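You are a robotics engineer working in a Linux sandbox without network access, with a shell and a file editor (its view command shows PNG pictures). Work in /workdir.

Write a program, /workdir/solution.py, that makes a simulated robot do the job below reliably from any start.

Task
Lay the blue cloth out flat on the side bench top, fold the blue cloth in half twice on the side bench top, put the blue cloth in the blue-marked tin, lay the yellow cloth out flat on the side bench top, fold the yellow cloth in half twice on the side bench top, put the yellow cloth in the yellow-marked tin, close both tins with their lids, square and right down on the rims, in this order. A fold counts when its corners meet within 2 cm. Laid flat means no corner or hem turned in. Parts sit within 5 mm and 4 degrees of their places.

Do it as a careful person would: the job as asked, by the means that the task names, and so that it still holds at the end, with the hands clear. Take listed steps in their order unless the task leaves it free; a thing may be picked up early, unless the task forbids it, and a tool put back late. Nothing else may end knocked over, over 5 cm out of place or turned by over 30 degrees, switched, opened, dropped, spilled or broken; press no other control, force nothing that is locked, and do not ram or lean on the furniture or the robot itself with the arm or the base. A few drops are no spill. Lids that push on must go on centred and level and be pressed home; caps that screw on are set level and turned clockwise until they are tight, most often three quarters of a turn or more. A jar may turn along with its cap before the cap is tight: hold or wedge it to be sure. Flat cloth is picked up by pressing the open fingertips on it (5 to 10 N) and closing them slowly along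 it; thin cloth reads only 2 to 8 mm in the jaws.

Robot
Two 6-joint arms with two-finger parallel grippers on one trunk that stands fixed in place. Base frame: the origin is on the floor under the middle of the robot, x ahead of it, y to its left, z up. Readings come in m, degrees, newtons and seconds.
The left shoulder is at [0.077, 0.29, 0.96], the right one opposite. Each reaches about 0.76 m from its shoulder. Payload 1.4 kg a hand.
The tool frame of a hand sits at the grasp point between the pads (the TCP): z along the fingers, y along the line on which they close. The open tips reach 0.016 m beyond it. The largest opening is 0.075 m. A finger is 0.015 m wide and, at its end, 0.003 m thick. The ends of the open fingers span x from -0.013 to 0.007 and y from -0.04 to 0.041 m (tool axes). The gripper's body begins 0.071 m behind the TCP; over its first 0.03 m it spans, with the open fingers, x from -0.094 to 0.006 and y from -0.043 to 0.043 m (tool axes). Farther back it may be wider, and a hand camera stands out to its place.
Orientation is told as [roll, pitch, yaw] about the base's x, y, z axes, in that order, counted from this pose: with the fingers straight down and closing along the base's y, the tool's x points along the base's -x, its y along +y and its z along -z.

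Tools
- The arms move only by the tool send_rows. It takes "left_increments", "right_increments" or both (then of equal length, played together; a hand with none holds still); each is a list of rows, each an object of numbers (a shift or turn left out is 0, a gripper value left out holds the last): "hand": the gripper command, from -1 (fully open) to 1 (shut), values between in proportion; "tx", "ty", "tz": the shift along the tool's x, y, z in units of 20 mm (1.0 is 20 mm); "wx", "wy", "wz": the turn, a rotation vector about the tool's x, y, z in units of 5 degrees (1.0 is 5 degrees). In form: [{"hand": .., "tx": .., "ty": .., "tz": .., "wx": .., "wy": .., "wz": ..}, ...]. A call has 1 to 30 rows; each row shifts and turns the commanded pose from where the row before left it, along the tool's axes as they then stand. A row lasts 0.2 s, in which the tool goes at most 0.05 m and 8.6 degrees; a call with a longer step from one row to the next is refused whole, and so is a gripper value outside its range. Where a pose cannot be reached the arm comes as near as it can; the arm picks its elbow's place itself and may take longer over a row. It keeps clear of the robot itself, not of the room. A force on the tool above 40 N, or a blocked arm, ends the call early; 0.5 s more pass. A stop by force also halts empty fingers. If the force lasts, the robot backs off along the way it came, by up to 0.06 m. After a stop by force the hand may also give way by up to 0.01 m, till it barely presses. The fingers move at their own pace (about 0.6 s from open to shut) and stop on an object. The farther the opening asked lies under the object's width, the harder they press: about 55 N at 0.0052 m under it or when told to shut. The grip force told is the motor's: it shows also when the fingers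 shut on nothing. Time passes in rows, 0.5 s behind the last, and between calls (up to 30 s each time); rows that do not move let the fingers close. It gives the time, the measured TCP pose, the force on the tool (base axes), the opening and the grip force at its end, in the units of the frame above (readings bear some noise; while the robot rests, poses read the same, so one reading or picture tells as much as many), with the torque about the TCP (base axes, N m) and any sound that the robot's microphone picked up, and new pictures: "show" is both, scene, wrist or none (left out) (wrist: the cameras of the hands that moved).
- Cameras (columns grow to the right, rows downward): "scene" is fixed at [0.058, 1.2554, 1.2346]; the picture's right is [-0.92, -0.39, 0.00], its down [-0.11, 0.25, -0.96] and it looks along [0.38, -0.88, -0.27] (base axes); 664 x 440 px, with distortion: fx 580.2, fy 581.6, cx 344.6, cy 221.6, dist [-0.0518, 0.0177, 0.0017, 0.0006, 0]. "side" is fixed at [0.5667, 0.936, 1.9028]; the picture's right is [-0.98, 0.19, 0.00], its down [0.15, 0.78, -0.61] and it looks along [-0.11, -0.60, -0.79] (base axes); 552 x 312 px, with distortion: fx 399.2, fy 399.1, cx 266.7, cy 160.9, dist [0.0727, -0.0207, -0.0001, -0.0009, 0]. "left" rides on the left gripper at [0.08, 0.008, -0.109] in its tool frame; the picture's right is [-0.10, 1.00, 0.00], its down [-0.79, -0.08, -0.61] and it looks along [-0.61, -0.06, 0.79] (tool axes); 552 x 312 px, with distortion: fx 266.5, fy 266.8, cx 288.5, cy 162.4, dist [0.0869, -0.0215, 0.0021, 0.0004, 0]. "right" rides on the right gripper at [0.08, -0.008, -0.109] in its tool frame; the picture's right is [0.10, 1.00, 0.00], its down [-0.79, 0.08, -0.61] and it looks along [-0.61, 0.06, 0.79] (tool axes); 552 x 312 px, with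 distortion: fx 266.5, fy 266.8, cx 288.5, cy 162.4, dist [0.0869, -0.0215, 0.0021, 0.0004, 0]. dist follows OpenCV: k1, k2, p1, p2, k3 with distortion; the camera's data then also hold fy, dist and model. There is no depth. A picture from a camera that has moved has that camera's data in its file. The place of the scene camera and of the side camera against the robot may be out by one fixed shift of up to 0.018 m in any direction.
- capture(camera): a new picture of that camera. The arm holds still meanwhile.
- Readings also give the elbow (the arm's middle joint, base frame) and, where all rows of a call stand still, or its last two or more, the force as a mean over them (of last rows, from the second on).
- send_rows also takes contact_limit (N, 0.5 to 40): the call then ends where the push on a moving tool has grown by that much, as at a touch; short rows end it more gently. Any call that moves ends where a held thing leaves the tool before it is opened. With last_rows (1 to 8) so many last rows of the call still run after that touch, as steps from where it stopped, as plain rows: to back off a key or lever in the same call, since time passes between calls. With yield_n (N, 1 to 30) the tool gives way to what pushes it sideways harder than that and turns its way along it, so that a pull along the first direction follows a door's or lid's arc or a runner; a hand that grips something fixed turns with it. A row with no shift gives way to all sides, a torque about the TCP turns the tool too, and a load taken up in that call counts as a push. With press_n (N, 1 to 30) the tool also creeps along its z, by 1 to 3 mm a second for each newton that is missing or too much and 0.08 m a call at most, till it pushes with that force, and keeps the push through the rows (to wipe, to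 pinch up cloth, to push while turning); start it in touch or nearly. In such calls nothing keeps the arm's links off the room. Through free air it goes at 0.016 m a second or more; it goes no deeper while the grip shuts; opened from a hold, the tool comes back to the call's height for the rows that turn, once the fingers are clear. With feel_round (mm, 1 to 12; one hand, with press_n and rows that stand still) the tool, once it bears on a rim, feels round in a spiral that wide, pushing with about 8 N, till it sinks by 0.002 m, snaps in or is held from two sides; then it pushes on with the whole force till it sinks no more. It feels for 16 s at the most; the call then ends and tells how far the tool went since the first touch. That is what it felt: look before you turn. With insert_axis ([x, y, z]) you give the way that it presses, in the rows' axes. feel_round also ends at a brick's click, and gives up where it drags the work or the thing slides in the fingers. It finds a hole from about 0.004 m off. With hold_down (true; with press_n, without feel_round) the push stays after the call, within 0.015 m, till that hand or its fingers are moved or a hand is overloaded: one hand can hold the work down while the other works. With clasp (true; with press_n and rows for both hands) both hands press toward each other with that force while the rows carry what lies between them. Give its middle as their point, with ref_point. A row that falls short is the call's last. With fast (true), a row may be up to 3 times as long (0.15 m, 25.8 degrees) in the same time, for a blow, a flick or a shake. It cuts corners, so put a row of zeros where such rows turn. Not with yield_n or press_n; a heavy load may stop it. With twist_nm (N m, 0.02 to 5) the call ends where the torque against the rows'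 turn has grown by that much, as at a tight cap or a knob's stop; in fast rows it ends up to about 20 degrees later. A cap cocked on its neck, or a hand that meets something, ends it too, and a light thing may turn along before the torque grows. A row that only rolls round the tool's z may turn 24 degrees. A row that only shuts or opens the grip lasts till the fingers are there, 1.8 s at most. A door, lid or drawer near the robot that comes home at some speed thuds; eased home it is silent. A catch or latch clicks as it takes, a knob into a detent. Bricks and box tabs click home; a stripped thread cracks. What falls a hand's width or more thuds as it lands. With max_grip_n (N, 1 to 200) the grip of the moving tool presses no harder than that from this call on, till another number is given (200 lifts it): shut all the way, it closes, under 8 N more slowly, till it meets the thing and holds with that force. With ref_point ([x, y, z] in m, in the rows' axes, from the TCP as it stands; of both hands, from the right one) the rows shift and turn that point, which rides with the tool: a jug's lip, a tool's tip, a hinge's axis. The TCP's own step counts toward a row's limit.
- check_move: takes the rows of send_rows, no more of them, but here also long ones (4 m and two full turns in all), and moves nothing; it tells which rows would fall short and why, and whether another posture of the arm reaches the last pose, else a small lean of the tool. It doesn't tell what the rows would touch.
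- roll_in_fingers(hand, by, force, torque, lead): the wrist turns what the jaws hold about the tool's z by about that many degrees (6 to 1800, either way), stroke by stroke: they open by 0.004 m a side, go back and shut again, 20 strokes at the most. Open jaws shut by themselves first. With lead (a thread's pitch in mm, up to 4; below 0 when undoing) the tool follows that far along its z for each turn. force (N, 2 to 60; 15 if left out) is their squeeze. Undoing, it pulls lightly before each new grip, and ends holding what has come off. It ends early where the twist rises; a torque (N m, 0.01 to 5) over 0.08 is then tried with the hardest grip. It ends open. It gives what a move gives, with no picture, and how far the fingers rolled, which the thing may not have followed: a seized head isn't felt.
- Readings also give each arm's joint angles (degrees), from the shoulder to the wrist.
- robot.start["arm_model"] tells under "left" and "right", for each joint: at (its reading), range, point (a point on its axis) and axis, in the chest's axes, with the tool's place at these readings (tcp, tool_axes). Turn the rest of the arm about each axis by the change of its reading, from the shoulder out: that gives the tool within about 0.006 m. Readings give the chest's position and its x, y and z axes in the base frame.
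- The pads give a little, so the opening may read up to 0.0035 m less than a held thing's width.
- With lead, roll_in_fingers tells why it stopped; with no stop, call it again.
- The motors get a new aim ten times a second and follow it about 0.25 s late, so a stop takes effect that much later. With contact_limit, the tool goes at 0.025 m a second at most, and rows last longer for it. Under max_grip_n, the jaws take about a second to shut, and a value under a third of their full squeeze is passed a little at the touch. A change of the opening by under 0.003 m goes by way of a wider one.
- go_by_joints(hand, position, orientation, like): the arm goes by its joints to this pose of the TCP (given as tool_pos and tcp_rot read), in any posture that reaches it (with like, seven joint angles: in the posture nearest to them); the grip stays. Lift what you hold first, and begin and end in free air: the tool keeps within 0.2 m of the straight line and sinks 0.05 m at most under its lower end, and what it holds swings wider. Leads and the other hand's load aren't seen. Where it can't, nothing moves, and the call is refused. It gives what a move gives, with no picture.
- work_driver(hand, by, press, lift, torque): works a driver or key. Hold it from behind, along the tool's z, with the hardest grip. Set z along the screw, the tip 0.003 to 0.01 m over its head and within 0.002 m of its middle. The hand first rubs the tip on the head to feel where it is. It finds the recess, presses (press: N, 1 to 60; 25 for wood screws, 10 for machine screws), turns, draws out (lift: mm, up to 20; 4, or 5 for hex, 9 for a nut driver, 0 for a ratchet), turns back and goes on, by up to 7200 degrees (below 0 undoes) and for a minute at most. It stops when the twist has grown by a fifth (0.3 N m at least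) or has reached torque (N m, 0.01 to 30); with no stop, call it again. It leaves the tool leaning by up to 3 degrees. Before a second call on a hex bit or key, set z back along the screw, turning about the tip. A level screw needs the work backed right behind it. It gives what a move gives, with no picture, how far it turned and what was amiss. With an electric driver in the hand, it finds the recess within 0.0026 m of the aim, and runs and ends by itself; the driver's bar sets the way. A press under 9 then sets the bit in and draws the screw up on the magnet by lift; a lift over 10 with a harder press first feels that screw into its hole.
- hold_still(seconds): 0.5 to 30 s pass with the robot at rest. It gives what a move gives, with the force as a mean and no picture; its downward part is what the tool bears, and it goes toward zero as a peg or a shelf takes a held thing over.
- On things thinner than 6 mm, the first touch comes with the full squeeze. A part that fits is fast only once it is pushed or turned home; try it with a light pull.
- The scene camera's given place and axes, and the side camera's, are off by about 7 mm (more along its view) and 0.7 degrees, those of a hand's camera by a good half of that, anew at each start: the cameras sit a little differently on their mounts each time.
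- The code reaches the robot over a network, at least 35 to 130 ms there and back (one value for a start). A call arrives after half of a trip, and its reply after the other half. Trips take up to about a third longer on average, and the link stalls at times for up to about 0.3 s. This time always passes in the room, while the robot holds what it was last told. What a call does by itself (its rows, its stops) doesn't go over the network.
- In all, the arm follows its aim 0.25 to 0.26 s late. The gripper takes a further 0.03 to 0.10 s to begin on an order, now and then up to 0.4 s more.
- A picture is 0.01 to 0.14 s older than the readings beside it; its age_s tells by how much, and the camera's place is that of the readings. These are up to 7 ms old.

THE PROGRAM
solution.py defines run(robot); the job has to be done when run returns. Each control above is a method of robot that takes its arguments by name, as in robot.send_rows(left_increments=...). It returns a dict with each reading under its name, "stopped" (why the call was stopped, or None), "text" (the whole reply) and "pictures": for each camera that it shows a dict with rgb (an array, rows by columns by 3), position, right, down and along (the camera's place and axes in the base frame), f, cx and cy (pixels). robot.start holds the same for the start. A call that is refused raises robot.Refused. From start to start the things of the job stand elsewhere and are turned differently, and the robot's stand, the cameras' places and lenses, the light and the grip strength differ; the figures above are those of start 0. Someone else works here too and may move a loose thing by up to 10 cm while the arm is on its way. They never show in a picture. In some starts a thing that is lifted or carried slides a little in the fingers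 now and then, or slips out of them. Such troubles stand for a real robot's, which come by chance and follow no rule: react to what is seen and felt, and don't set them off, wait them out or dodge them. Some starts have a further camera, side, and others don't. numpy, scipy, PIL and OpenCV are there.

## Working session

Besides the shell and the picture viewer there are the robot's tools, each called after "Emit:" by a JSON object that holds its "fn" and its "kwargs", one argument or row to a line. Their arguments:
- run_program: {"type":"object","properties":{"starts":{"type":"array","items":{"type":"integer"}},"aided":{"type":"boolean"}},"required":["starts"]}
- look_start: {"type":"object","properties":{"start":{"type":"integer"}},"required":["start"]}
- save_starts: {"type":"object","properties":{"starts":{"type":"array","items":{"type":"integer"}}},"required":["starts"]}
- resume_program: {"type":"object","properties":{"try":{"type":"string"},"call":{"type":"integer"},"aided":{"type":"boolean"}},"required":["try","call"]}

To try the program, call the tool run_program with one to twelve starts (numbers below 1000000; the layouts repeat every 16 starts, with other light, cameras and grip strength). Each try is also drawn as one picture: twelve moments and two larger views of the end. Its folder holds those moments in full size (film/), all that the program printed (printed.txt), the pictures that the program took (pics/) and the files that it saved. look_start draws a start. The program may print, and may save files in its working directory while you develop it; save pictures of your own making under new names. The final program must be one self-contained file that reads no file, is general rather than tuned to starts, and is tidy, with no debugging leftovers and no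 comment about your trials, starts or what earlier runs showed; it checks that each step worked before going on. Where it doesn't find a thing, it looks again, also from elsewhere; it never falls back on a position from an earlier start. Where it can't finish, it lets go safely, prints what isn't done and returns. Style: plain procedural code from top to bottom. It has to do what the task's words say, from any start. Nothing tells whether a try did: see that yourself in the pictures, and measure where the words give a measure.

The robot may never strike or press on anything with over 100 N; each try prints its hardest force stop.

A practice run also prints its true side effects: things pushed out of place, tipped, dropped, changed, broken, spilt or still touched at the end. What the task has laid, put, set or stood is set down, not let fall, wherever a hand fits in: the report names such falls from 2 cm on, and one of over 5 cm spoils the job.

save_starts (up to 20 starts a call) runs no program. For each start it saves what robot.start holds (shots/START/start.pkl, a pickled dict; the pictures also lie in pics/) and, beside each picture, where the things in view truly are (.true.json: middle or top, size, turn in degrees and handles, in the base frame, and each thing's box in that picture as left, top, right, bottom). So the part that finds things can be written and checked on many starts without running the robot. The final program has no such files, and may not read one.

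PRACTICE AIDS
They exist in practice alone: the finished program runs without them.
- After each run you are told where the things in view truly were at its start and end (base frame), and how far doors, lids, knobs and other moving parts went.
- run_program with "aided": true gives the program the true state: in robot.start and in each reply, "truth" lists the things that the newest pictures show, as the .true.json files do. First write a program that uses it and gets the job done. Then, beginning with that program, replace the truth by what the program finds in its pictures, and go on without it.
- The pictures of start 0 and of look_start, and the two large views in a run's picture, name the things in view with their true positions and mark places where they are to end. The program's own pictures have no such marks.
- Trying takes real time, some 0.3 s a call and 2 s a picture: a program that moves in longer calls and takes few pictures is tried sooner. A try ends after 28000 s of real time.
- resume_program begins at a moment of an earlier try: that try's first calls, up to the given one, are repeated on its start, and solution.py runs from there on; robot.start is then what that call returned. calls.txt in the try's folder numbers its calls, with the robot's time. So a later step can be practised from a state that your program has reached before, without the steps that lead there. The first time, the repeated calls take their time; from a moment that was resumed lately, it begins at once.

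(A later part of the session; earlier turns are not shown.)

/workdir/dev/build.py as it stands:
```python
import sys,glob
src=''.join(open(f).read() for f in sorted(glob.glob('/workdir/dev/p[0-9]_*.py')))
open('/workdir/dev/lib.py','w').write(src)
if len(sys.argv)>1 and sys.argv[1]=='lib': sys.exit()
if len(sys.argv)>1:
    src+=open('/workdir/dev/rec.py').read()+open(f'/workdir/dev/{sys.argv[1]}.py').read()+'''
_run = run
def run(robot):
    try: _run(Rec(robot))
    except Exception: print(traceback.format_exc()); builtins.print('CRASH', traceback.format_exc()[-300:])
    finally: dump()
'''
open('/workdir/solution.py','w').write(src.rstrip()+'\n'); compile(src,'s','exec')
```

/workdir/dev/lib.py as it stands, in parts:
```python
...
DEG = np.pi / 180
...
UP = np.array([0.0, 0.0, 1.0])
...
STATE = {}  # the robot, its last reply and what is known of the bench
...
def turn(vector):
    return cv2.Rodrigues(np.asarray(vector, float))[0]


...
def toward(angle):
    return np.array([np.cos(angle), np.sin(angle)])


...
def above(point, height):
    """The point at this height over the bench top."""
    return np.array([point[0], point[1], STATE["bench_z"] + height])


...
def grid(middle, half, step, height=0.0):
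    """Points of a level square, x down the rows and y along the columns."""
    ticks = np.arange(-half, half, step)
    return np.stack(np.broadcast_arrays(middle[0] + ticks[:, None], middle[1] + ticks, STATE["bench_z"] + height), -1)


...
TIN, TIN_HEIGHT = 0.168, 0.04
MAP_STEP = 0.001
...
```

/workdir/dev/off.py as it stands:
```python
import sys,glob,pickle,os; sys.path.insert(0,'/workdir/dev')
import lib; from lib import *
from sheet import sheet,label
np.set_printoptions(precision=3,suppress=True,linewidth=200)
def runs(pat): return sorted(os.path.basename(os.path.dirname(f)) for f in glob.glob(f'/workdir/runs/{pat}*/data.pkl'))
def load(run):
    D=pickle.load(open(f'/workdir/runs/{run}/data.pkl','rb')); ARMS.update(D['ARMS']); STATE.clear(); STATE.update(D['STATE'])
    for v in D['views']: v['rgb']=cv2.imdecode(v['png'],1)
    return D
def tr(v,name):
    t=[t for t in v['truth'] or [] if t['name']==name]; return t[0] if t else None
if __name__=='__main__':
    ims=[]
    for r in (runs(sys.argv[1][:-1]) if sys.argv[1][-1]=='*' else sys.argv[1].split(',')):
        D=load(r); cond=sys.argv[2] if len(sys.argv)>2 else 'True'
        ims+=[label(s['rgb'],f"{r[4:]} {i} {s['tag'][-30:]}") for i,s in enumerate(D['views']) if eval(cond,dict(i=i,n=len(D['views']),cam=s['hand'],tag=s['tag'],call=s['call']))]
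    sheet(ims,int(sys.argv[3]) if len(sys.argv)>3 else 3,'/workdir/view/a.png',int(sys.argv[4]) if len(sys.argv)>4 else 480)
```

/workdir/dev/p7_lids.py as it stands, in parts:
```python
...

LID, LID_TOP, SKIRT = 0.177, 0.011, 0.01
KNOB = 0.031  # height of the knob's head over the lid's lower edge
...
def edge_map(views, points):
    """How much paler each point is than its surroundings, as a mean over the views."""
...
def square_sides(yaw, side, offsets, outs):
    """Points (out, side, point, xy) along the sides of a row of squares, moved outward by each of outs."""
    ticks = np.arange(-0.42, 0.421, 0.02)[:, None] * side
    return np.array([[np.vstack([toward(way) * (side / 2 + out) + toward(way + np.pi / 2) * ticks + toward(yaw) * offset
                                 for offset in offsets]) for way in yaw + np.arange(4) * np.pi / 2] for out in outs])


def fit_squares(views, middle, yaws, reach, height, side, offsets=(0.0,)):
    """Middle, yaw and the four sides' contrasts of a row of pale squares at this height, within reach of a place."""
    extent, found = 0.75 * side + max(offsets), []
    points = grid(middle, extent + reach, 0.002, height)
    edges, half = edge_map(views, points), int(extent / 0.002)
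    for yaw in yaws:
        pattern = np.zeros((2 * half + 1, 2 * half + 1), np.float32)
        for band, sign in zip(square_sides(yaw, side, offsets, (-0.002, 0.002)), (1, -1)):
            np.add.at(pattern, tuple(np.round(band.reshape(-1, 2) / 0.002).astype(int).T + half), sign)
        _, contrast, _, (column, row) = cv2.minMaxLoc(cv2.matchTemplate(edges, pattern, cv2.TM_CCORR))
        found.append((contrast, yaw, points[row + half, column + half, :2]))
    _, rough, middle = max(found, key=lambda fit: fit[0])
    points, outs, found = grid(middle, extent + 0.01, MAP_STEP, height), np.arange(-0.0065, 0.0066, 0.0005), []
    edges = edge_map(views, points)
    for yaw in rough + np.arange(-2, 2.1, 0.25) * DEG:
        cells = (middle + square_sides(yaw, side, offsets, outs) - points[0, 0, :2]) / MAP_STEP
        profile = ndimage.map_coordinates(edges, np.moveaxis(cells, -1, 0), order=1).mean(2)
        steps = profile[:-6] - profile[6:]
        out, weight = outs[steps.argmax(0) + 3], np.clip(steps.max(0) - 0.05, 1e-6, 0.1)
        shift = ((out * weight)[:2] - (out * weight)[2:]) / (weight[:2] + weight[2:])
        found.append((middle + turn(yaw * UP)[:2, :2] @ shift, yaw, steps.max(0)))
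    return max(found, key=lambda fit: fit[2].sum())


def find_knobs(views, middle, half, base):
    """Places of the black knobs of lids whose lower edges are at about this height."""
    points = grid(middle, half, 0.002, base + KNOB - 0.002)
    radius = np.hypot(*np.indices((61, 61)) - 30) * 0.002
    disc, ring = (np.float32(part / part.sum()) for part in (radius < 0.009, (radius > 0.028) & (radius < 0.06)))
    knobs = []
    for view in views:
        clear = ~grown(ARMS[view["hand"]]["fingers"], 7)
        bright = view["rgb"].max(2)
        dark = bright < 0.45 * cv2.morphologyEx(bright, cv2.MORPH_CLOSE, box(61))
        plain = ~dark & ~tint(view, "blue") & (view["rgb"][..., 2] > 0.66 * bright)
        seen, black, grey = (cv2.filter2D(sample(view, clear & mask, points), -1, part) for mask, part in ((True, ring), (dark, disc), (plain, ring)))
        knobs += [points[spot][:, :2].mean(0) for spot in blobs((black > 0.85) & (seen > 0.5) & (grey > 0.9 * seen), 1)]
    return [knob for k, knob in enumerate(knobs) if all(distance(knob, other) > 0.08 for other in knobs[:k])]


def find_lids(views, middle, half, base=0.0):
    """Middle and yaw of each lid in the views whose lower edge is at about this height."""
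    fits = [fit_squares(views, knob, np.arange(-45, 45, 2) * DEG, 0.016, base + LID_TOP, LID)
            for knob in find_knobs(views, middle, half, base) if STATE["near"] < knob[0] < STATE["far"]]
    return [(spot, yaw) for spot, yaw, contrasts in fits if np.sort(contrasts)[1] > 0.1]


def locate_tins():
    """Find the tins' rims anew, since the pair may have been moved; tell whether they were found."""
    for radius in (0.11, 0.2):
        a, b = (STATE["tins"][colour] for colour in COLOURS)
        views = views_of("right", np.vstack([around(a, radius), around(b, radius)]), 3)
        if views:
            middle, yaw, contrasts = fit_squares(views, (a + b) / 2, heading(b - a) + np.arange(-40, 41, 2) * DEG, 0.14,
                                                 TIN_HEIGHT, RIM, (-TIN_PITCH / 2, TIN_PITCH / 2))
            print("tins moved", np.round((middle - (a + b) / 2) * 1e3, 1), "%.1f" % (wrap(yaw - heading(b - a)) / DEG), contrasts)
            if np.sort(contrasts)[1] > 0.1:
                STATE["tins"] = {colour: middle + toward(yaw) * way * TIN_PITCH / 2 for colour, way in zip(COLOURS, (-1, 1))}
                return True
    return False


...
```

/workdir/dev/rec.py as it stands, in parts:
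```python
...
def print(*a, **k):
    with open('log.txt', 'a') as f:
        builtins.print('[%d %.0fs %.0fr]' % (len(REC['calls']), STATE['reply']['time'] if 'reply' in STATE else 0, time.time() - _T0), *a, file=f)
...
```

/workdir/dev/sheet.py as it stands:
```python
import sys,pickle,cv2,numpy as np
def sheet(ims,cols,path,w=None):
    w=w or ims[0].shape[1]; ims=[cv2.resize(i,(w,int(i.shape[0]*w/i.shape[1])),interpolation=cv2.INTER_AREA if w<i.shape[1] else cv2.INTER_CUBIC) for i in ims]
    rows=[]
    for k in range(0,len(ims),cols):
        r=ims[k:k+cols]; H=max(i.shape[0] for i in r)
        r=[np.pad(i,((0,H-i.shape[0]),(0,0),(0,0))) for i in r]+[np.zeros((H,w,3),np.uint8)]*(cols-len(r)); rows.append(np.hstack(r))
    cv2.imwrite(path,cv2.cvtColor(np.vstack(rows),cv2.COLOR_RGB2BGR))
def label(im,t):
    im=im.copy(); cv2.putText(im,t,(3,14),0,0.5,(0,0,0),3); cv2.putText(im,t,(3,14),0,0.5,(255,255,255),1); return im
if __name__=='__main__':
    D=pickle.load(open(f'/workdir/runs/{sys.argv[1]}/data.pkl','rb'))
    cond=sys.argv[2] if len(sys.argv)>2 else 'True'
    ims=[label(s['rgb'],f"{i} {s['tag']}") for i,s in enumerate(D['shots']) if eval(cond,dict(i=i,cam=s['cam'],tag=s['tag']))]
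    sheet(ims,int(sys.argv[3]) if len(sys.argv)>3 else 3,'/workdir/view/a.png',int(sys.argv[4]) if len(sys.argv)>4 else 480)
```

Emit:
{"fn": "run_program", "kwargs": {
  "starts": [1,4,9,14],
  "aided": true
}}

```text
start 1: the program ran to its end; ended at 258 s after 156 calls; force stops 0; side effects: none; picture: runs/054_start1/film.png
truly, at the start (base frame, m): blue cloth middle [0.357, 0.35, 0.745], its own corners [[0.324, 0.455, 0.731], [0.368, 0.383, 0.731], [0.375, 0.291, 0.76], [0.292, 0.393, 0.731]], 31% lying open; side bench top top [0.534, 0.01, 0.73], turned -90.0 degrees; blue-marked tin top [0.404, -0.17, 0.733], turned -90.0 degrees; yellow cloth middle [0.638, 0.291, 0.746], its own corners [[0.534, 0.35, 0.735], [0.576, 0.297, 0.731], [0.74, 0.247, 0.731], [0.714, 0.344, 0.731]], 32% lying open; yellow-marked tin top [0.586, -0.17, 0.733], turned -90.0 degrees; square tin lid middle [0.395, -0.374, 0.747], turned -80.0 degrees; square tin lid middle [0.666, -0.364, 0.747], turned -92.0 degrees; strapped tin pair middle [0.495, -0.17, 0.75], turned -90.0 degrees
truly, at the end (base frame, m): blue cloth middle [0.357, 0.35, 0.745], its own corners [[0.324, 0.455, 0.731], [0.368, 0.383, 0.731], [0.375, 0.291, 0.76], [0.292, 0.393, 0.731]], 31% lying open; side bench top top [0.534, 0.01, 0.73], turned -90.0 degrees; blue-marked tin top [0.404, -0.17, 0.733], turned -90.0 degrees; yellow cloth middle [0.638, 0.291, 0.746], its own corners [[0.534, 0.35, 0.735], [0.576, 0.297, 0.731], [0.74, 0.247, 0.731], [0.714, 0.344, 0.731]], 32% lying open; yellow-marked tin top [0.586, -0.17, 0.733], turned -90.0 degrees; square tin lid middle [0.405, -0.168, 0.78], turned -91.0 degrees; square tin lid middle [0.595, -0.17, 0.783], turned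 -90.0 degrees; strapped tin pair middle [0.495, -0.17, 0.75], turned -90.0 degrees

start 4: the program ran to its end; ended at 249 s after 156 calls; force stops 0; side effects: none; picture: runs/054_start4/film.png
truly, at the start (base frame, m): blue cloth middle [0.264, 0.274, 0.744], its own corners [[0.217, 0.357, 0.731], [0.272, 0.301, 0.731], [0.297, 0.221, 0.746], [0.225, 0.326, 0.731]], 30% lying open; side bench top top [0.434, 0.01, 0.73], turned -90.0 degrees; blue-marked tin top [0.304, -0.17, 0.733], turned -90.0 degrees; yellow cloth middle [0.51, 0.283, 0.744], its own corners [[0.408, 0.342, 0.732], [0.432, 0.307, 0.731], [0.611, 0.282, 0.731], [0.588, 0.325, 0.732]], 27% lying open; yellow-marked tin top [0.486, -0.17, 0.733], turned -90.0 degrees; square tin lid middle [0.279, -0.377, 0.747], turned -93.0 degrees; square tin lid middle [0.581, -0.374, 0.747], turned -97.0 degrees; strapped tin pair middle [0.395, -0.17, 0.75], turned -90.0 degrees
truly, at the end (base frame, m): blue cloth middle [0.264, 0.274, 0.744], its own corners [[0.217, 0.357, 0.731], [0.272, 0.301, 0.731], [0.297, 0.221, 0.746], [0.225, 0.326, 0.731]], 30% lying open; side bench top top [0.434, 0.01, 0.73], turned -90.0 degrees; blue-marked tin top [0.304, -0.17, 0.733], turned -90.0 degrees; yellow cloth middle [0.51, 0.283, 0.744], its own corners [[0.408, 0.342, 0.732], [0.432, 0.307, 0.731], [0.611, 0.282, 0.731], [0.588, 0.325, 0.732]], 27% lying open; yellow-marked tin top [0.486, -0.17, 0.733], turned -90.0 degrees; square tin lid middle [0.305, -0.17, 0.78], turned -91.0 degrees; square tin lid middle [0.488, -0.169, 0.78], turned -91.0 degrees; strapped tin pair middle [0.395, -0.17, 0.75], turned -90.0 degrees

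start 9: the program ran to its end; ended at 259 s after 151 calls; force stops 0; side effects: none; picture: runs/054_start9/film.png
truly, at the start (base frame, m): blue cloth middle [0.427, 0.18, 0.746], its own corners [[0.399, 0.284, 0.731], [0.412, 0.207, 0.731], [0.438, 0.054, 0.78], [0.374, 0.233, 0.731]], 33% lying open; side bench top top [0.534, -0.09, 0.73], turned -90.0 degrees; blue-marked tin top [0.404, -0.27, 0.733], turned -90.0 degrees; yellow cloth middle [0.669, 0.225, 0.744], its own corners [[0.571, 0.286, 0.734], [0.595, 0.222, 0.731], [0.757, 0.194, 0.731], [0.76, 0.288, 0.732]], 38% lying open; yellow-marked tin top [0.586, -0.27, 0.733], turned -90.0 degrees; square tin lid middle [0.384, -0.486, 0.747], turned -95.0 degrees; square tin lid middle [0.652, -0.471, 0.747], turned -98.0 degrees; strapped tin pair middle [0.495, -0.27, 0.75], turned -90.0 degrees
truly, at the end (base frame, m): blue cloth middle [0.427, 0.18, 0.746], its own corners [[0.399, 0.284, 0.731], [0.412, 0.207, 0.731], [0.438, 0.054, 0.78], [0.374, 0.233, 0.731]], 33% lying open; side bench top top [0.534, -0.09, 0.73], turned -90.0 degrees; blue-marked tin top [0.404, -0.27, 0.733], turned -90.0 degrees; yellow cloth middle [0.669, 0.225, 0.744], its own corners [[0.571, 0.286, 0.734], [0.595, 0.222, 0.731], [0.757, 0.194, 0.731], [0.76, 0.288, 0.732]], 38% lying open; yellow-marked tin top [0.586, -0.27, 0.733], turned -90.0 degrees; square tin lid middle [0.405, -0.27, 0.78], turned -91.0 degrees; square tin lid middle [0.589, -0.269, 0.78], turned -90.0 degrees; strapped tin pair middle [0.495, -0.27, 0.75], turned -90.0 degrees

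start 14: the program ran to its end; ended at 242 s after 152 calls; force stops 0; side effects: none; picture: runs/054_start14/film.png
truly, at the start (base frame, m): blue cloth middle [0.389, 0.355, 0.743], its own corners [[0.381, 0.455, 0.732], [0.392, 0.389, 0.731], [0.393, 0.276, 0.744], [0.354, 0.417, 0.731]], 32% lying open; side bench top top [0.484, 0.01, 0.73], turned -90.0 degrees; blue-marked tin top [0.354, -0.17, 0.733], turned -90.0 degrees; yellow cloth middle [0.603, 0.297, 0.744], its own corners [[0.499, 0.353, 0.731], [0.549, 0.312, 0.731], [0.711, 0.255, 0.731], [0.664, 0.37, 0.732]], 35% lying open; yellow-marked tin top [0.536, -0.17, 0.733], turned -90.0 degrees; square tin lid middle [0.375, -0.387, 0.747], turned -94.0 degrees; square tin lid middle [0.612, -0.377, 0.747], turned 99.0 degrees; strapped tin pair middle [0.445, -0.17, 0.75], turned -90.0 degrees
truly, at the end (base frame, m): blue cloth middle [0.389, 0.355, 0.743], its own corners [[0.381, 0.455, 0.732], [0.392, 0.389, 0.731], [0.393, 0.276, 0.744], [0.354, 0.417, 0.731]], 32% lying open; side bench top top [0.484, 0.01, 0.73], turned -90.0 degrees; blue-marked tin top [0.354, -0.17, 0.733], turned -90.0 degrees; yellow cloth middle [0.603, 0.297, 0.744], its own corners [[0.499, 0.353, 0.731], [0.549, 0.312, 0.731], [0.711, 0.255, 0.731], [0.664, 0.37, 0.732]], 35% lying open; yellow-marked tin top [0.536, -0.17, 0.733], turned -90.0 degrees; square tin lid middle [0.357, -0.17, 0.78], turned -90.0 degrees; square tin lid middle [0.539, -0.171, 0.784], turned 89.0 degrees; strapped tin pair middle [0.445, -0.17, 0.75], turned -90.0 degrees
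```

```bash
cd /workdir; dev/L 054_start1/ . 150; dev/L 054_start[49] . 150;  dev/L 054_start14 'left|rror|knob|hand|seen|over' 150
```

```text
== calls.txt
== data.pkl
== film
== film.png
== log.txt
== mark_111.pkl
== mark_156.pkl
== mark_65.pkl
== pics
== printed.txt
== solution.py
== 054_start4
[63] calibrated on 1317 sightings, misfit 0.32, bench top at 0.732
[71] tins moved [-0.7 -0.2] -0.5 [0.295 0.425 0.376 0.469]
[75] lids [(array([ 0.57, -0.37]), (-0.1265363707695889))]
[78] knob [array([-1.1, -0.4])] lean 20 leeway 6.7
[83] gripped true-mine [4 2 1.] yaw 0.6 tilt 0 gap 26.4 F [-4 0 -0.]
[85] lifted true-mine [3 2 0.] yaw 0.6 tilt 1 gap 26.4 F [-0 0 -3.]
[87] over true-mine [ 2 2 -1.] yaw 0.3 tilt 0 gap 26.4 F [ 3 0 -1.]
[88] in hand [-7.3 -5.3] -0.8 [0.026 0.279 0 0.001]
[89] seen true-mine [ 9 8 -1.] yaw 1.1 tilt 0 gap 26.4 F [ 3 0 -1.]
[94] ready true-mine [ 2 2 -2.] yaw 0.2 tilt 4 gap 26.4 F [-4 -1 -1.] | off tin [10 -5.] z 55 yaw 0 pair [0.395, -0.17] -90.0
[96] step2 true-mine [ 3 2 -2.] yaw -0.2 tilt 4 gap 26.4 F [ 0 0 -0.] | off tin [ 9 -6.] z 40 yaw -1 pair [0.395, -0.17] -90.0
[98] step3 true-mine [ 3 2 -1.] yaw 0.0 tilt 3 gap 26.4 F [ 4 1 -2.] | off tin [3 1.] z 39 yaw -1 pair [0.395, -0.17] -90.0
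[100] step4 true-mine [ 3 1 -1.] yaw 0.1 tilt 2 gap 26.4 F [ 2 0 -1.] | off tin [2 1.] z 36 yaw -1 pair [0.395, -0.17] -90.0
[102] pressed true-mine [4 2 0.] yaw -0.0 tilt 0 gap 26.4 F [1 1 9.] | off tin [2 1.] z 32 yaw -1 pair [0.395, -0.17] -90.0
[105] left true-mine [ 11 3 -55.] yaw -0.7 tilt 0 gap 50.4 F [-1 -1 -1.] | off tin [2 1.] z 32 yaw -1 pair [0.395, -0.17] -90.0
[116] tins moved [ 1.5 -0.5] -0.8 [0.207 0.077 0.229 0.326]
[120] lids [(array([ 0.271, -0.374]), (-0.043633231299858244))]
[123] knob [array([2.9, 0.6])] lean 0 leeway 1.5
[129] gripped true-mine [ 3 -1 1.] yaw -0.1 tilt 0 gap 26.6 F [0 0 0.]
[131] lifted true-mine [ 3 -1 0.] yaw -0.0 tilt 1 gap 26.6 F [-0 0 -2.]
[133] over true-mine [ 2 -0 1.] yaw 0.2 tilt 0 gap 26.6 F [-2 -2 -0.]
[134] in hand [11.3 -0 ] 0.0 [0.005 0.245 0.001 0.3 ]
[135] seen true-mine [-9 -0 1.] yaw 0.2 tilt 0 gap 26.6 F [-2 -2 -0.]
[140] ready true-mine [ 2 -1 -0.] yaw 0.2 tilt 3 gap 26.6 F [ 0 -1 -0.] | off tin [-7 -5.] z 53 yaw -1 pair [0.395, -0.17] -90.0
[142] step2 true-mine [ 2 -1 0.] yaw 0.2 tilt 4 gap 26.6 F [-1 1 -0.] | off tin [-4 -7.] z 40 yaw -1 pair [0.395, -0.17] -90.0
[144] step3 true-mine [ 2 -1 1.] yaw 0.3 tilt 3 gap 26.6 F [-2 -2 -2.] | off tin [1 0.] z 38 yaw -1 pair [0.395, -0.17] -90.0
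[146] step4 true-mine [ 1 -1 1.] yaw 0.4 tilt 1 gap 26.6 F [-3 -1 -0.] | off tin [1 1.] z 35 yaw -1 pair [0.395, -0.17] -90.0
[148] pressed true-mine [ 1 -0 2.] yaw 0.3 tilt 0 gap 26.6 F [-2 -2 9.] | off tin [1 0.] z 32 yaw -1 pair [0.395, -0.17] -90.0
[151] left true-mine [ -5 -4 -59.] yaw 0.5 tilt 0 gap 50.0 F [-0 0 -1.] | off tin [1 0.] z 32 yaw -1 pair [0.395, -0.17] -90.0
[156] cpu 30
== 054_start9
[60] calibrated on 450 sightings, misfit 0.20, bench top at 0.726
[68] tins moved [-0.5 -0.5] -0.5 [0.193 0.279 0.368 0.323]
[72] lids [(array([ 0.384, -0.479]), (-0.0916297857297023)), (array([ 0.648, -0.463]), (-0.13526301702956053))]
[75] knob [array([-14.2, 2.8])] lean 42 leeway 6.9
[81] gripped true-mine [ 4 0 -0.] yaw 0.2 tilt 0 gap 26.4 F [-2 0 2.]
[83] lifted true-mine [ 3 1 -1.] yaw 0.2 tilt 2 gap 26.4 F [-0 0 -2.]
[85] over true-mine [ 3 2 -1.] yaw 0.0 tilt 0 gap 26.4 F [ 3 -0 -2.]
[86] in hand [-3.2 6.2] -0.8 [0.001 0.002 0.09 0.114]
[87] seen true-mine [ 6 -4 -1.] yaw 0.8 tilt 0 gap 26.4 F [ 3 -0 -2.]
[91] ready true-mine [ 2 1 -2.] yaw 0.4 tilt 4 gap 26.4 F [-2 0 -1.] | off tin [ 9 -7.] z 53 yaw 0 pair [0.495, -0.27] -90.0
[93] step2 true-mine [ 3 2 -2.] yaw 0.4 tilt 4 gap 26.4 F [ 1 -0 -1.] | off tin [ 9 -6.] z 40 yaw 0 pair [0.495, -0.27] -90.0
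[95] step3 true-mine [ 3 1 -1.] yaw 0.5 tilt 3 gap 26.4 F [ 3 1 -2.] | off tin [2 1.] z 39 yaw 0 pair [0.495, -0.27] -90.0
[97] step4 true-mine [ 3 2 -1.] yaw 0.5 tilt 2 gap 26.4 F [ 1 -1 -1.] | off tin [2 2.] z 35 yaw 0 pair [0.495, -0.27] -90.0
[99] pressed true-mine [5 1 1.] yaw 0.2 tilt 0 gap 26.4 F [-4 -1 13.] | off tin [3 1.] z 32 yaw 0 pair [0.495, -0.27] -90.0
[102] left true-mine [ 18 1 -54.] yaw 0.8 tilt 0 gap 50.5 F [ 2 -0 -1.] | off tin [3 1.] z 32 yaw 0 pair [0.495, -0.27] -90.0
[113] tins moved [ 1 -1.] -0.5 [0.173 0.158 0.202 0.382]
[117] lids [(array([ 0.382, -0.478]), (-0.08726646259971647))]
[120] knob [array([1.9, 0.2])] lean 0 leeway 10.3
[124] gripped true-mine [ 1 -1 -0.] yaw 0.4 tilt 0 gap 26.7 F [ 0 -1 4.]
[126] lifted true-mine [ 1 -2 1.] yaw 0.4 tilt 0 gap 26.7 F [ 0 -1 -2.]
[128] over true-mine [1 1 0.] yaw -0.2 tilt 0 gap 26.7 F [-2 0 -1.]
[129] in hand [15.8 -0.5] 0.0 [0.001 0.439 0.003 0.348]
[130] seen true-mine [-15 1 0.] yaw -0.2 tilt 0 gap 26.7 F [-2 0 -1.]
[135] ready true-mine [ 1 -1 1.] yaw 0.2 tilt 4 gap 26.7 F [-1 1 -1.] | off tin [-7 -7.] z 53 yaw -1 pair [0.495, -0.27] -90.0
[137] step2 true-mine [ 0 -0 1.] yaw 0.8 tilt 4 gap 26.7 F [-1 0 -0.] | off tin [-6 -7.] z 42 yaw 0 pair [0.495, -0.27] -90.0
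[139] step3 true-mine [ 1 -1 1.] yaw 0.0 tilt 4 gap 26.7 F [-2 -1 -1.] | off tin [2 1.] z 41 yaw -1 pair [0.495, -0.27] -90.0
[141] step4 true-mine [ 1 -1 -0.] yaw -0.1 tilt 2 gap 26.7 F [-2 0 -1.] | off tin [2 1.] z 36 yaw -1 pair [0.495, -0.27] -90.0
[143] pressed true-mine [ 1 -0 1.] yaw 0.1 tilt 0 gap 26.7 F [-3 -2 8.] | off tin [1 0.] z 32 yaw -1 pair [0.495, -0.27] -90.0
[146] left true-mine [ -3 -0 -59.] yaw 0.2 tilt 0 gap 49.9 F [-0 -0 -2.] | off tin [1 0.] z 32 yaw -1 pair [0.495, -0.27] -90.0
[151] cpu 29
== 054_start14
[78] knob [array([-0.8, -3.7])] lean 22 leeway 10.1
[88] over true-mine [ 1 -1 -2.] yaw 0.5 tilt 1 gap 26.6 F [ 3 1 -1.]
[89] in hand [-10.2 -5.7] -0.8 [0.053 0.303 0 0.005]
[90] seen true-mine [11 5 -2.] yaw 1.3 tilt 1 gap 26.6 F [ 3 1 -1.]
[104] left true-mine [ 9 -1 -47.] yaw -0.6 tilt 3 gap 49.9 F [-0 -0 -1.] | off tin [ 3 -1.] z 36 yaw -1 pair [0.445, -0.17] -90.0
[123] knob [array([ 3.3, -1.1])] lean 0 leeway 10.3
[131] over true-mine [ 1 -0 -1.] yaw -0.2 tilt 1 gap 26.6 F [-1 -2 -2.]
[132] in hand [15.3 -0.7] 0.0 [0.002 0.322 0.002 0.382]
[133] seen true-mine [-14 1 -1.] yaw -0.2 tilt 1 gap 26.6 F [-1 -2 -2.]
[147] left true-mine [ -4 -2 -55.] yaw -0.2 tilt 0 gap 49.7 F [ 0 0 -2.] | off tin [3 0.] z 32 yaw 0 pair [0.445, -0.17] -90.0grep: /workdir/runs/054_start1/calls.txt/log.txt: Not a directory
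grep: /workdir/runs/054_start1/data.pkl/log.txt: Not a directory
grep: /workdir/runs/054_start1/film/log.txt: No such file or directory
grep: /workdir/runs/054_start1/film.png/log.txt: Not a directory
grep: /workdir/runs/054_start1/log.txt/log.txt: Not a directory
grep: /workdir/runs/054_start1/mark_111.pkl/log.txt: Not a directory
grep: /workdir/runs/054_start1/mark_156.pkl/log.txt: Not a directory
grep: /workdir/runs/054_start1/mark_65.pkl/log.txt: Not a directory
grep: /workdir/runs/054_start1/pics/log.txt: No such file or directory
grep: /workdir/runs/054_start1/printed.txt/log.txt: Not a directory
grep: /workdir/runs/054_start1/solution.py/log.txt: Not a directory
```

```bash
cd /workdir; sed -i 's|for d in /workdir/runs/$1\*; do|P="$1*"; [ -d /workdir/runs/$1 ] \&\& P=$1; for d in /workdir/runs/$P; do|' dev/L; dev/L 054_start1 . 130 | sed -n 3,17p; dev/L 054_start14 . 130 | sed -n '3,7p;11,17p'; cd dev; python3 off.py '054_start1,054_start14' "'take_lid' in tag or 'grip_seen' in tag or 104<call<112" 4 340
```

```text
[71] tins moved [-0.2 -0 ] -0.5 [0.179 0.283 0.234 0.315]
[75] lids [(array([ 0.649, -0.365]), (-0.043633231299858244)), (array([ 0.383, -0.375]), (0.16580627893946132))]
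[78] knob [array([-8.7, -1 ])] lean 36 leeway 8.7
[84] gripped true-mine [ 3 -1 -0.] yaw 0.2 tilt 0 gap 26.6 F [-0 -1 3.]
[86] lifted true-mine [ 1 -0 -2.] yaw 0.1 tilt 2 gap 26.6 F [-1 -1 -1.]
[88] over true-mine [ 2 1 -4.] yaw 0.6 tilt 1 gap 26.6 F [ 3 1 -1.]
[89] in hand [ -6.5 -10.3] -1.5 [0.001 0.128 0 0.007]
[90] seen true-mine [ 8 11 -4.] yaw 2.1 tilt 1 gap 26.6 F [ 3 1 -1.]
[95] ready true-mine [ 2 2 -2.] yaw 0.3 tilt 4 gap 26.6 F [ 0 -0 -1.] | off tin [ 8 -7.] z 53 yaw 0 pair [0.495, -0.17] -90.0
[97] step2 true-mine [ 3 2 -2.] yaw 0.2 tilt 4 gap 26.6 F [ 0 -0 -0.] | off tin [12 -6.] z 42 yaw 0 pair [0.495, -0.17] -90.0
[99] step3 true-mine [ 3 -0 -3.] yaw 0.2 tilt 3 gap 26.6 F [ 4 0 -0.] | off tin [ 6 -2.] z 39 yaw 0 pair [0.495, -0.17] -90.0
[101] step4 true-mine [ 2 -0 -2.] yaw 0.2 tilt 3 gap 26.6 F [3 0 1.] | off tin [ 5 -1.] z 37 yaw 0 pair [0.495, -0.17] -90.0
[103] pressed true-mine [5 0 1.] yaw 0.3 tilt 3 gap 26.6 F [-3 -1 13.] | off tin [9 0.] z 35 yaw 0 pair [0.495, -0.17] -90.0
[106] left true-mine [ 21 -1 -51.] yaw 0.4 tilt 3 gap 50.1 F [ 3 1 -1.] | off tin [9 0.] z 35 yaw 0 pair [0.495, -0.17] -90.0
[117] tins moved [ 1.8 -0.5] -0.3 [0.178 0.106 0.283 0.342]
[71] tins moved [0.5 0 ] -0.5 [0.164 0.39 0.347 0.451]
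[75] lids [(array([ 0.35 , -0.388]), (-0.061086523819801536)), (array([ 0.582, -0.376]), (0.148352986419518))]
[78] knob [array([-0.8, -3.7])] lean 22 leeway 10.1
[84] gripped true-mine [ 2 -0 1.] yaw 0.6 tilt 0 gap 26.6 F [ 1 0 -1.]
[86] lifted true-mine [-0 -1 -0.] yaw 0.5 tilt 1 gap 26.6 F [-0 0 -2.]
[93] ready true-mine [ 2 -1 -1.] yaw -0.3 tilt 4 gap 26.6 F [-3 -1 -2.] | off tin [10 -9.] z 54 yaw -1 pair [0.445, -0.17] -90.0
[95] step2 true-mine [ 2 -2 -1.] yaw 0.4 tilt 4 gap 26.6 F [ 0 -1 1.] | off tin [10 -9.] z 42 yaw 0 pair [0.445, -0.17] -90.0
[97] step3 true-mine [ 2 -2 -2.] yaw -0.1 tilt 3 gap 26.6 F [ 3 1 -2.] | off tin [ 3 -2.] z 38 yaw -1 pair [0.445, -0.17] -90.0
[99] step4 true-mine [ 2 -1 -2.] yaw -0.1 tilt 2 gap 26.6 F [ 3 1 -0.] | off tin [ 3 -1.] z 36 yaw -1 pair [0.445, -0.17] -90.0
[101] pressed true-mine [ 3 -2 1.] yaw -0.2 tilt 3 gap 26.6 F [ 3 1 10.] | off tin [ 3 -1.] z 35 yaw -1 pair [0.445, -0.17] -90.0
[104] left true-mine [ 9 -1 -47.] yaw -0.6 tilt 3 gap 49.9 F [-0 -0 -1.] | off tin [ 3 -1.] z 36 yaw -1 pair [0.445, -0.17] -90.0
[116] tins moved [1.5 0.5] 0.8 [0.237 0.282 0.346 0.152]
```

View /workdir/view/a.png

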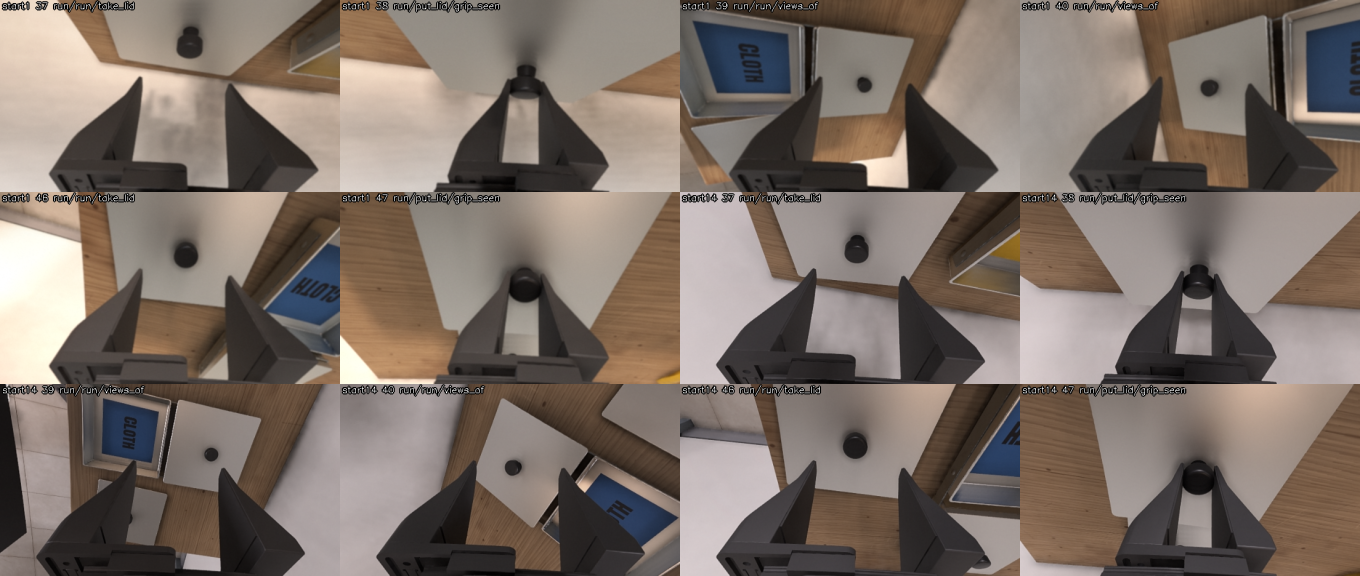

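```bash
cd /workdir; python3 - <<'E'
s=open('dev/p7_lids.py').read()
a=s.index('def fit_squares'); b=s.index('def find_knobs')
s=s[:a]+'''def side_steps(edges, points, middle, yaw, side, offsets=(0.0,)):
    """How far outward of the squares' four sides the map steps from pale to dark, and by how much."""
    outs = np.arange(-0.0085, 0.0086, 0.0005)
    cells = (middle + square_sides(yaw, side, offsets, outs) - points[0, 0, :2]) / MAP_STEP
    profile = ndimage.map_coordinates(edges, np.moveaxis(cells, -1, 0), order=1).mean(2)
    steps = profile[:-6] - profile[6:]
    return outs[steps.argmax(0) + 3], steps.max(0)


def fit_squares(views, middle, yaws, reach, height, side, offsets=(0.0,)):
    """Middle, yaw and the four sides' contrasts of a row of pale squares at this height, within reach of a place."""
    extent, found = 0.75 * side + max(offsets), []
    points = grid(middle, extent + reach, 0.002, height)
    edges, half = edge_map(views, points), int(extent / 0.002)
    for yaw in yaws:
        pattern = np.zeros((2 * half + 1, 2 * half + 1), np.float32)
        for band, sign in zip(square_sides(yaw, side, offsets, (-0.002, 0.002)), (1, -1)):
            np.add.at(pattern, tuple(np.round(band.reshape(-1, 2) / 0.002).astype(int).T + half), sign)
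        _, contrast, _, (column, row) = cv2.minMaxLoc(cv2.matchTemplate(edges, pattern, cv2.TM_CCORR))
        found.append((contrast, yaw, points[row + half, column + half, :2]))
    _, rough, middle = max(found, key=lambda fit: fit[0])
    points, found = grid(middle, extent + 0.01, MAP_STEP, height), []
    edges = edge_map(views, points)
    for yaw in rough + np.arange(-2, 2.1, 0.25) * DEG:
        outs, contrasts = side_steps(edges, points, middle, yaw, side, offsets)
        weight = np.clip(contrasts - 0.05, 1e-6, 0.1)
        shift = ((outs * weight)[:2] - (outs * weight)[2:]) / (weight[:2] + weight[2:])
        found.append((middle + turn(yaw * UP)[:2, :2] @ shift, yaw, contrasts))
    return max(found, key=lambda fit: fit[2].sum())


'''+s[b:]
s=s.replace("LID, LID_TOP, SKIRT = 0.177, 0.011, 0.01","LID, LID_TOP, SKIRT = 0.177, 0.011, 0.008")
s=s.replace('''def locate_tins''','''def lid_rise(views, middle, yaw):
    """How far the lid's highest side stands over that of a lid that is right down, by the views' parallax."""
    height = TIN_HEIGHT - SKIRT + LID_TOP
    points, equations = grid(middle, LID, MAP_STEP, height), list(np.eye(5, 6) * 0.1)
    for view in views:
        for k, (out, contrast) in enumerate(zip(*side_steps(edge_map([view], points), points, middle, yaw, LID))):
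            way, sight = toward(yaw + k * np.pi / 2), above(middle, height) - view["place"]
            slope = (sight[:2] @ way + LID / 2) / -sight[2]
            if contrast > 0.12:
                equations.append(np.r_[way, slope, slope * way, out])
    equations = np.array(equations)
    fit = least_squares(lambda values: equations @ np.r_[values, -1] / 0.001, np.zeros(5), loss="soft_l1").x
    print("rise", np.round(fit * 1e3, 1), len(equations) - 5)
    return fit[2] + np.abs(fit[3:]).max()


def locate_tins''')
open('dev/p7_lids.py','w').write(s)
E
python3 dev/build.py lib; cat > dev/t_l.py <<'E'
from off import *
for r in runs('054'):
    D=load(r); I=[i for i,v in enumerate(D['views']) if 'grip_seen' in v['tag']]
    for c,i,n in (('yellow',I[0],2),('yellow',I[0]+2,3),('yellow',I[0],5),('blue',I[1],2)):
        V=D['views'][i+1:i+1+n]; L=find_lids(V,STATE['tins'][c],0.1,0.032); print(r,c,n,[(np.round((p-STATE['tins'][c])*1e3,1),round(y/DEG,1)) for p,y in L],end=' ')
        if L: lid_rise(V,*L[0])
E
cd dev; python3 t_l.py | sed 's/array//'
```

```text
054_start1 yellow 2 [(([1.8, 2.6]), np.float64(-0.2))] rise [-0.5  0.1 -1.8  3.7  1.7] 7
054_start1 yellow 3 [(([7.7, 2.6]), np.float64(-1.0))] rise [-3.9 -2.6  7.5 -3.5  1. ] 7
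054_start1 yellow 5 [(([2.2, 2.6]), np.float64(-0.5))] rise [-0.7  0.2 -0.5  2.7  1.1] 14
054_start1 blue 2 [(([-0.4,  0.3]), np.float64(-1.2))] rise [-0.1 -0.1 -1.  -0.1  0.2] 7
054_start14 yellow 2 [(([ 0.3, -2.2]), np.float64(-1.0))] rise [ 1.5 -0.3  2.  -8.3  0.3] 8
054_start14 yellow 3 [(([-0.1, -2.3]), np.float64(-0.8))] rise [ 0.7 -0.2  1.5 -6.4  0.8] 11
054_start14 yellow 5 [(([-0.2, -2.2]), np.float64(-0.8))] rise [ 1.2 -0.3  1.2 -6.6  0.3] 19
054_start14 blue 2 [(([ 0.3, -0.6]), np.float64(0.2))] rise [ 0.5 -0.3  0.4 -2.1  0.2] 8
054_start4 yellow 2 [(([-1.3,  3.8]), np.float64(-0.8))] rise [ 1.6  0.2 -3.5 -0.6 -0.2] 8
054_start4 yellow 3 [(([-1.7,  2.7]), np.float64(-0.8))] rise [ 1.2  0.6 -1.4 -1.2 -0.3] 11
054_start4 yellow 5 [(([-1.4,  3.1]), np.float64(-1.0))] rise [ 1.3  0.7 -3.3 -0.5  0.5] 19
054_start4 blue 2 [(([-0.7, -1.2]), np.float64(-1.2))] rise [ 0.7  0.3 -2.4 -0.5 -0. ] 8
054_start9 yellow 2 [(([0.6, 3.1]), np.float64(0.5))] rise [ 1.9  0.1 -3.5 -1.   0.1] 8
054_start9 yellow 3 [(([-1.1,  3.4]), np.float64(0.2))] rise [ 2.1  0.7 -4.1 -0.2 -1.3] 11
054_start9 yellow 5 [(([-0.9,  3. ]), np.float64(0.2))] rise [ 2.4  0.7 -4.6 -0.  -1.4] 19
054_start9 blue 2 [(([-0.8, -1.3]), np.float64(-0.8))] rise [ 1.3 -0.1 -1.8 -2.   0.3] 8
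```

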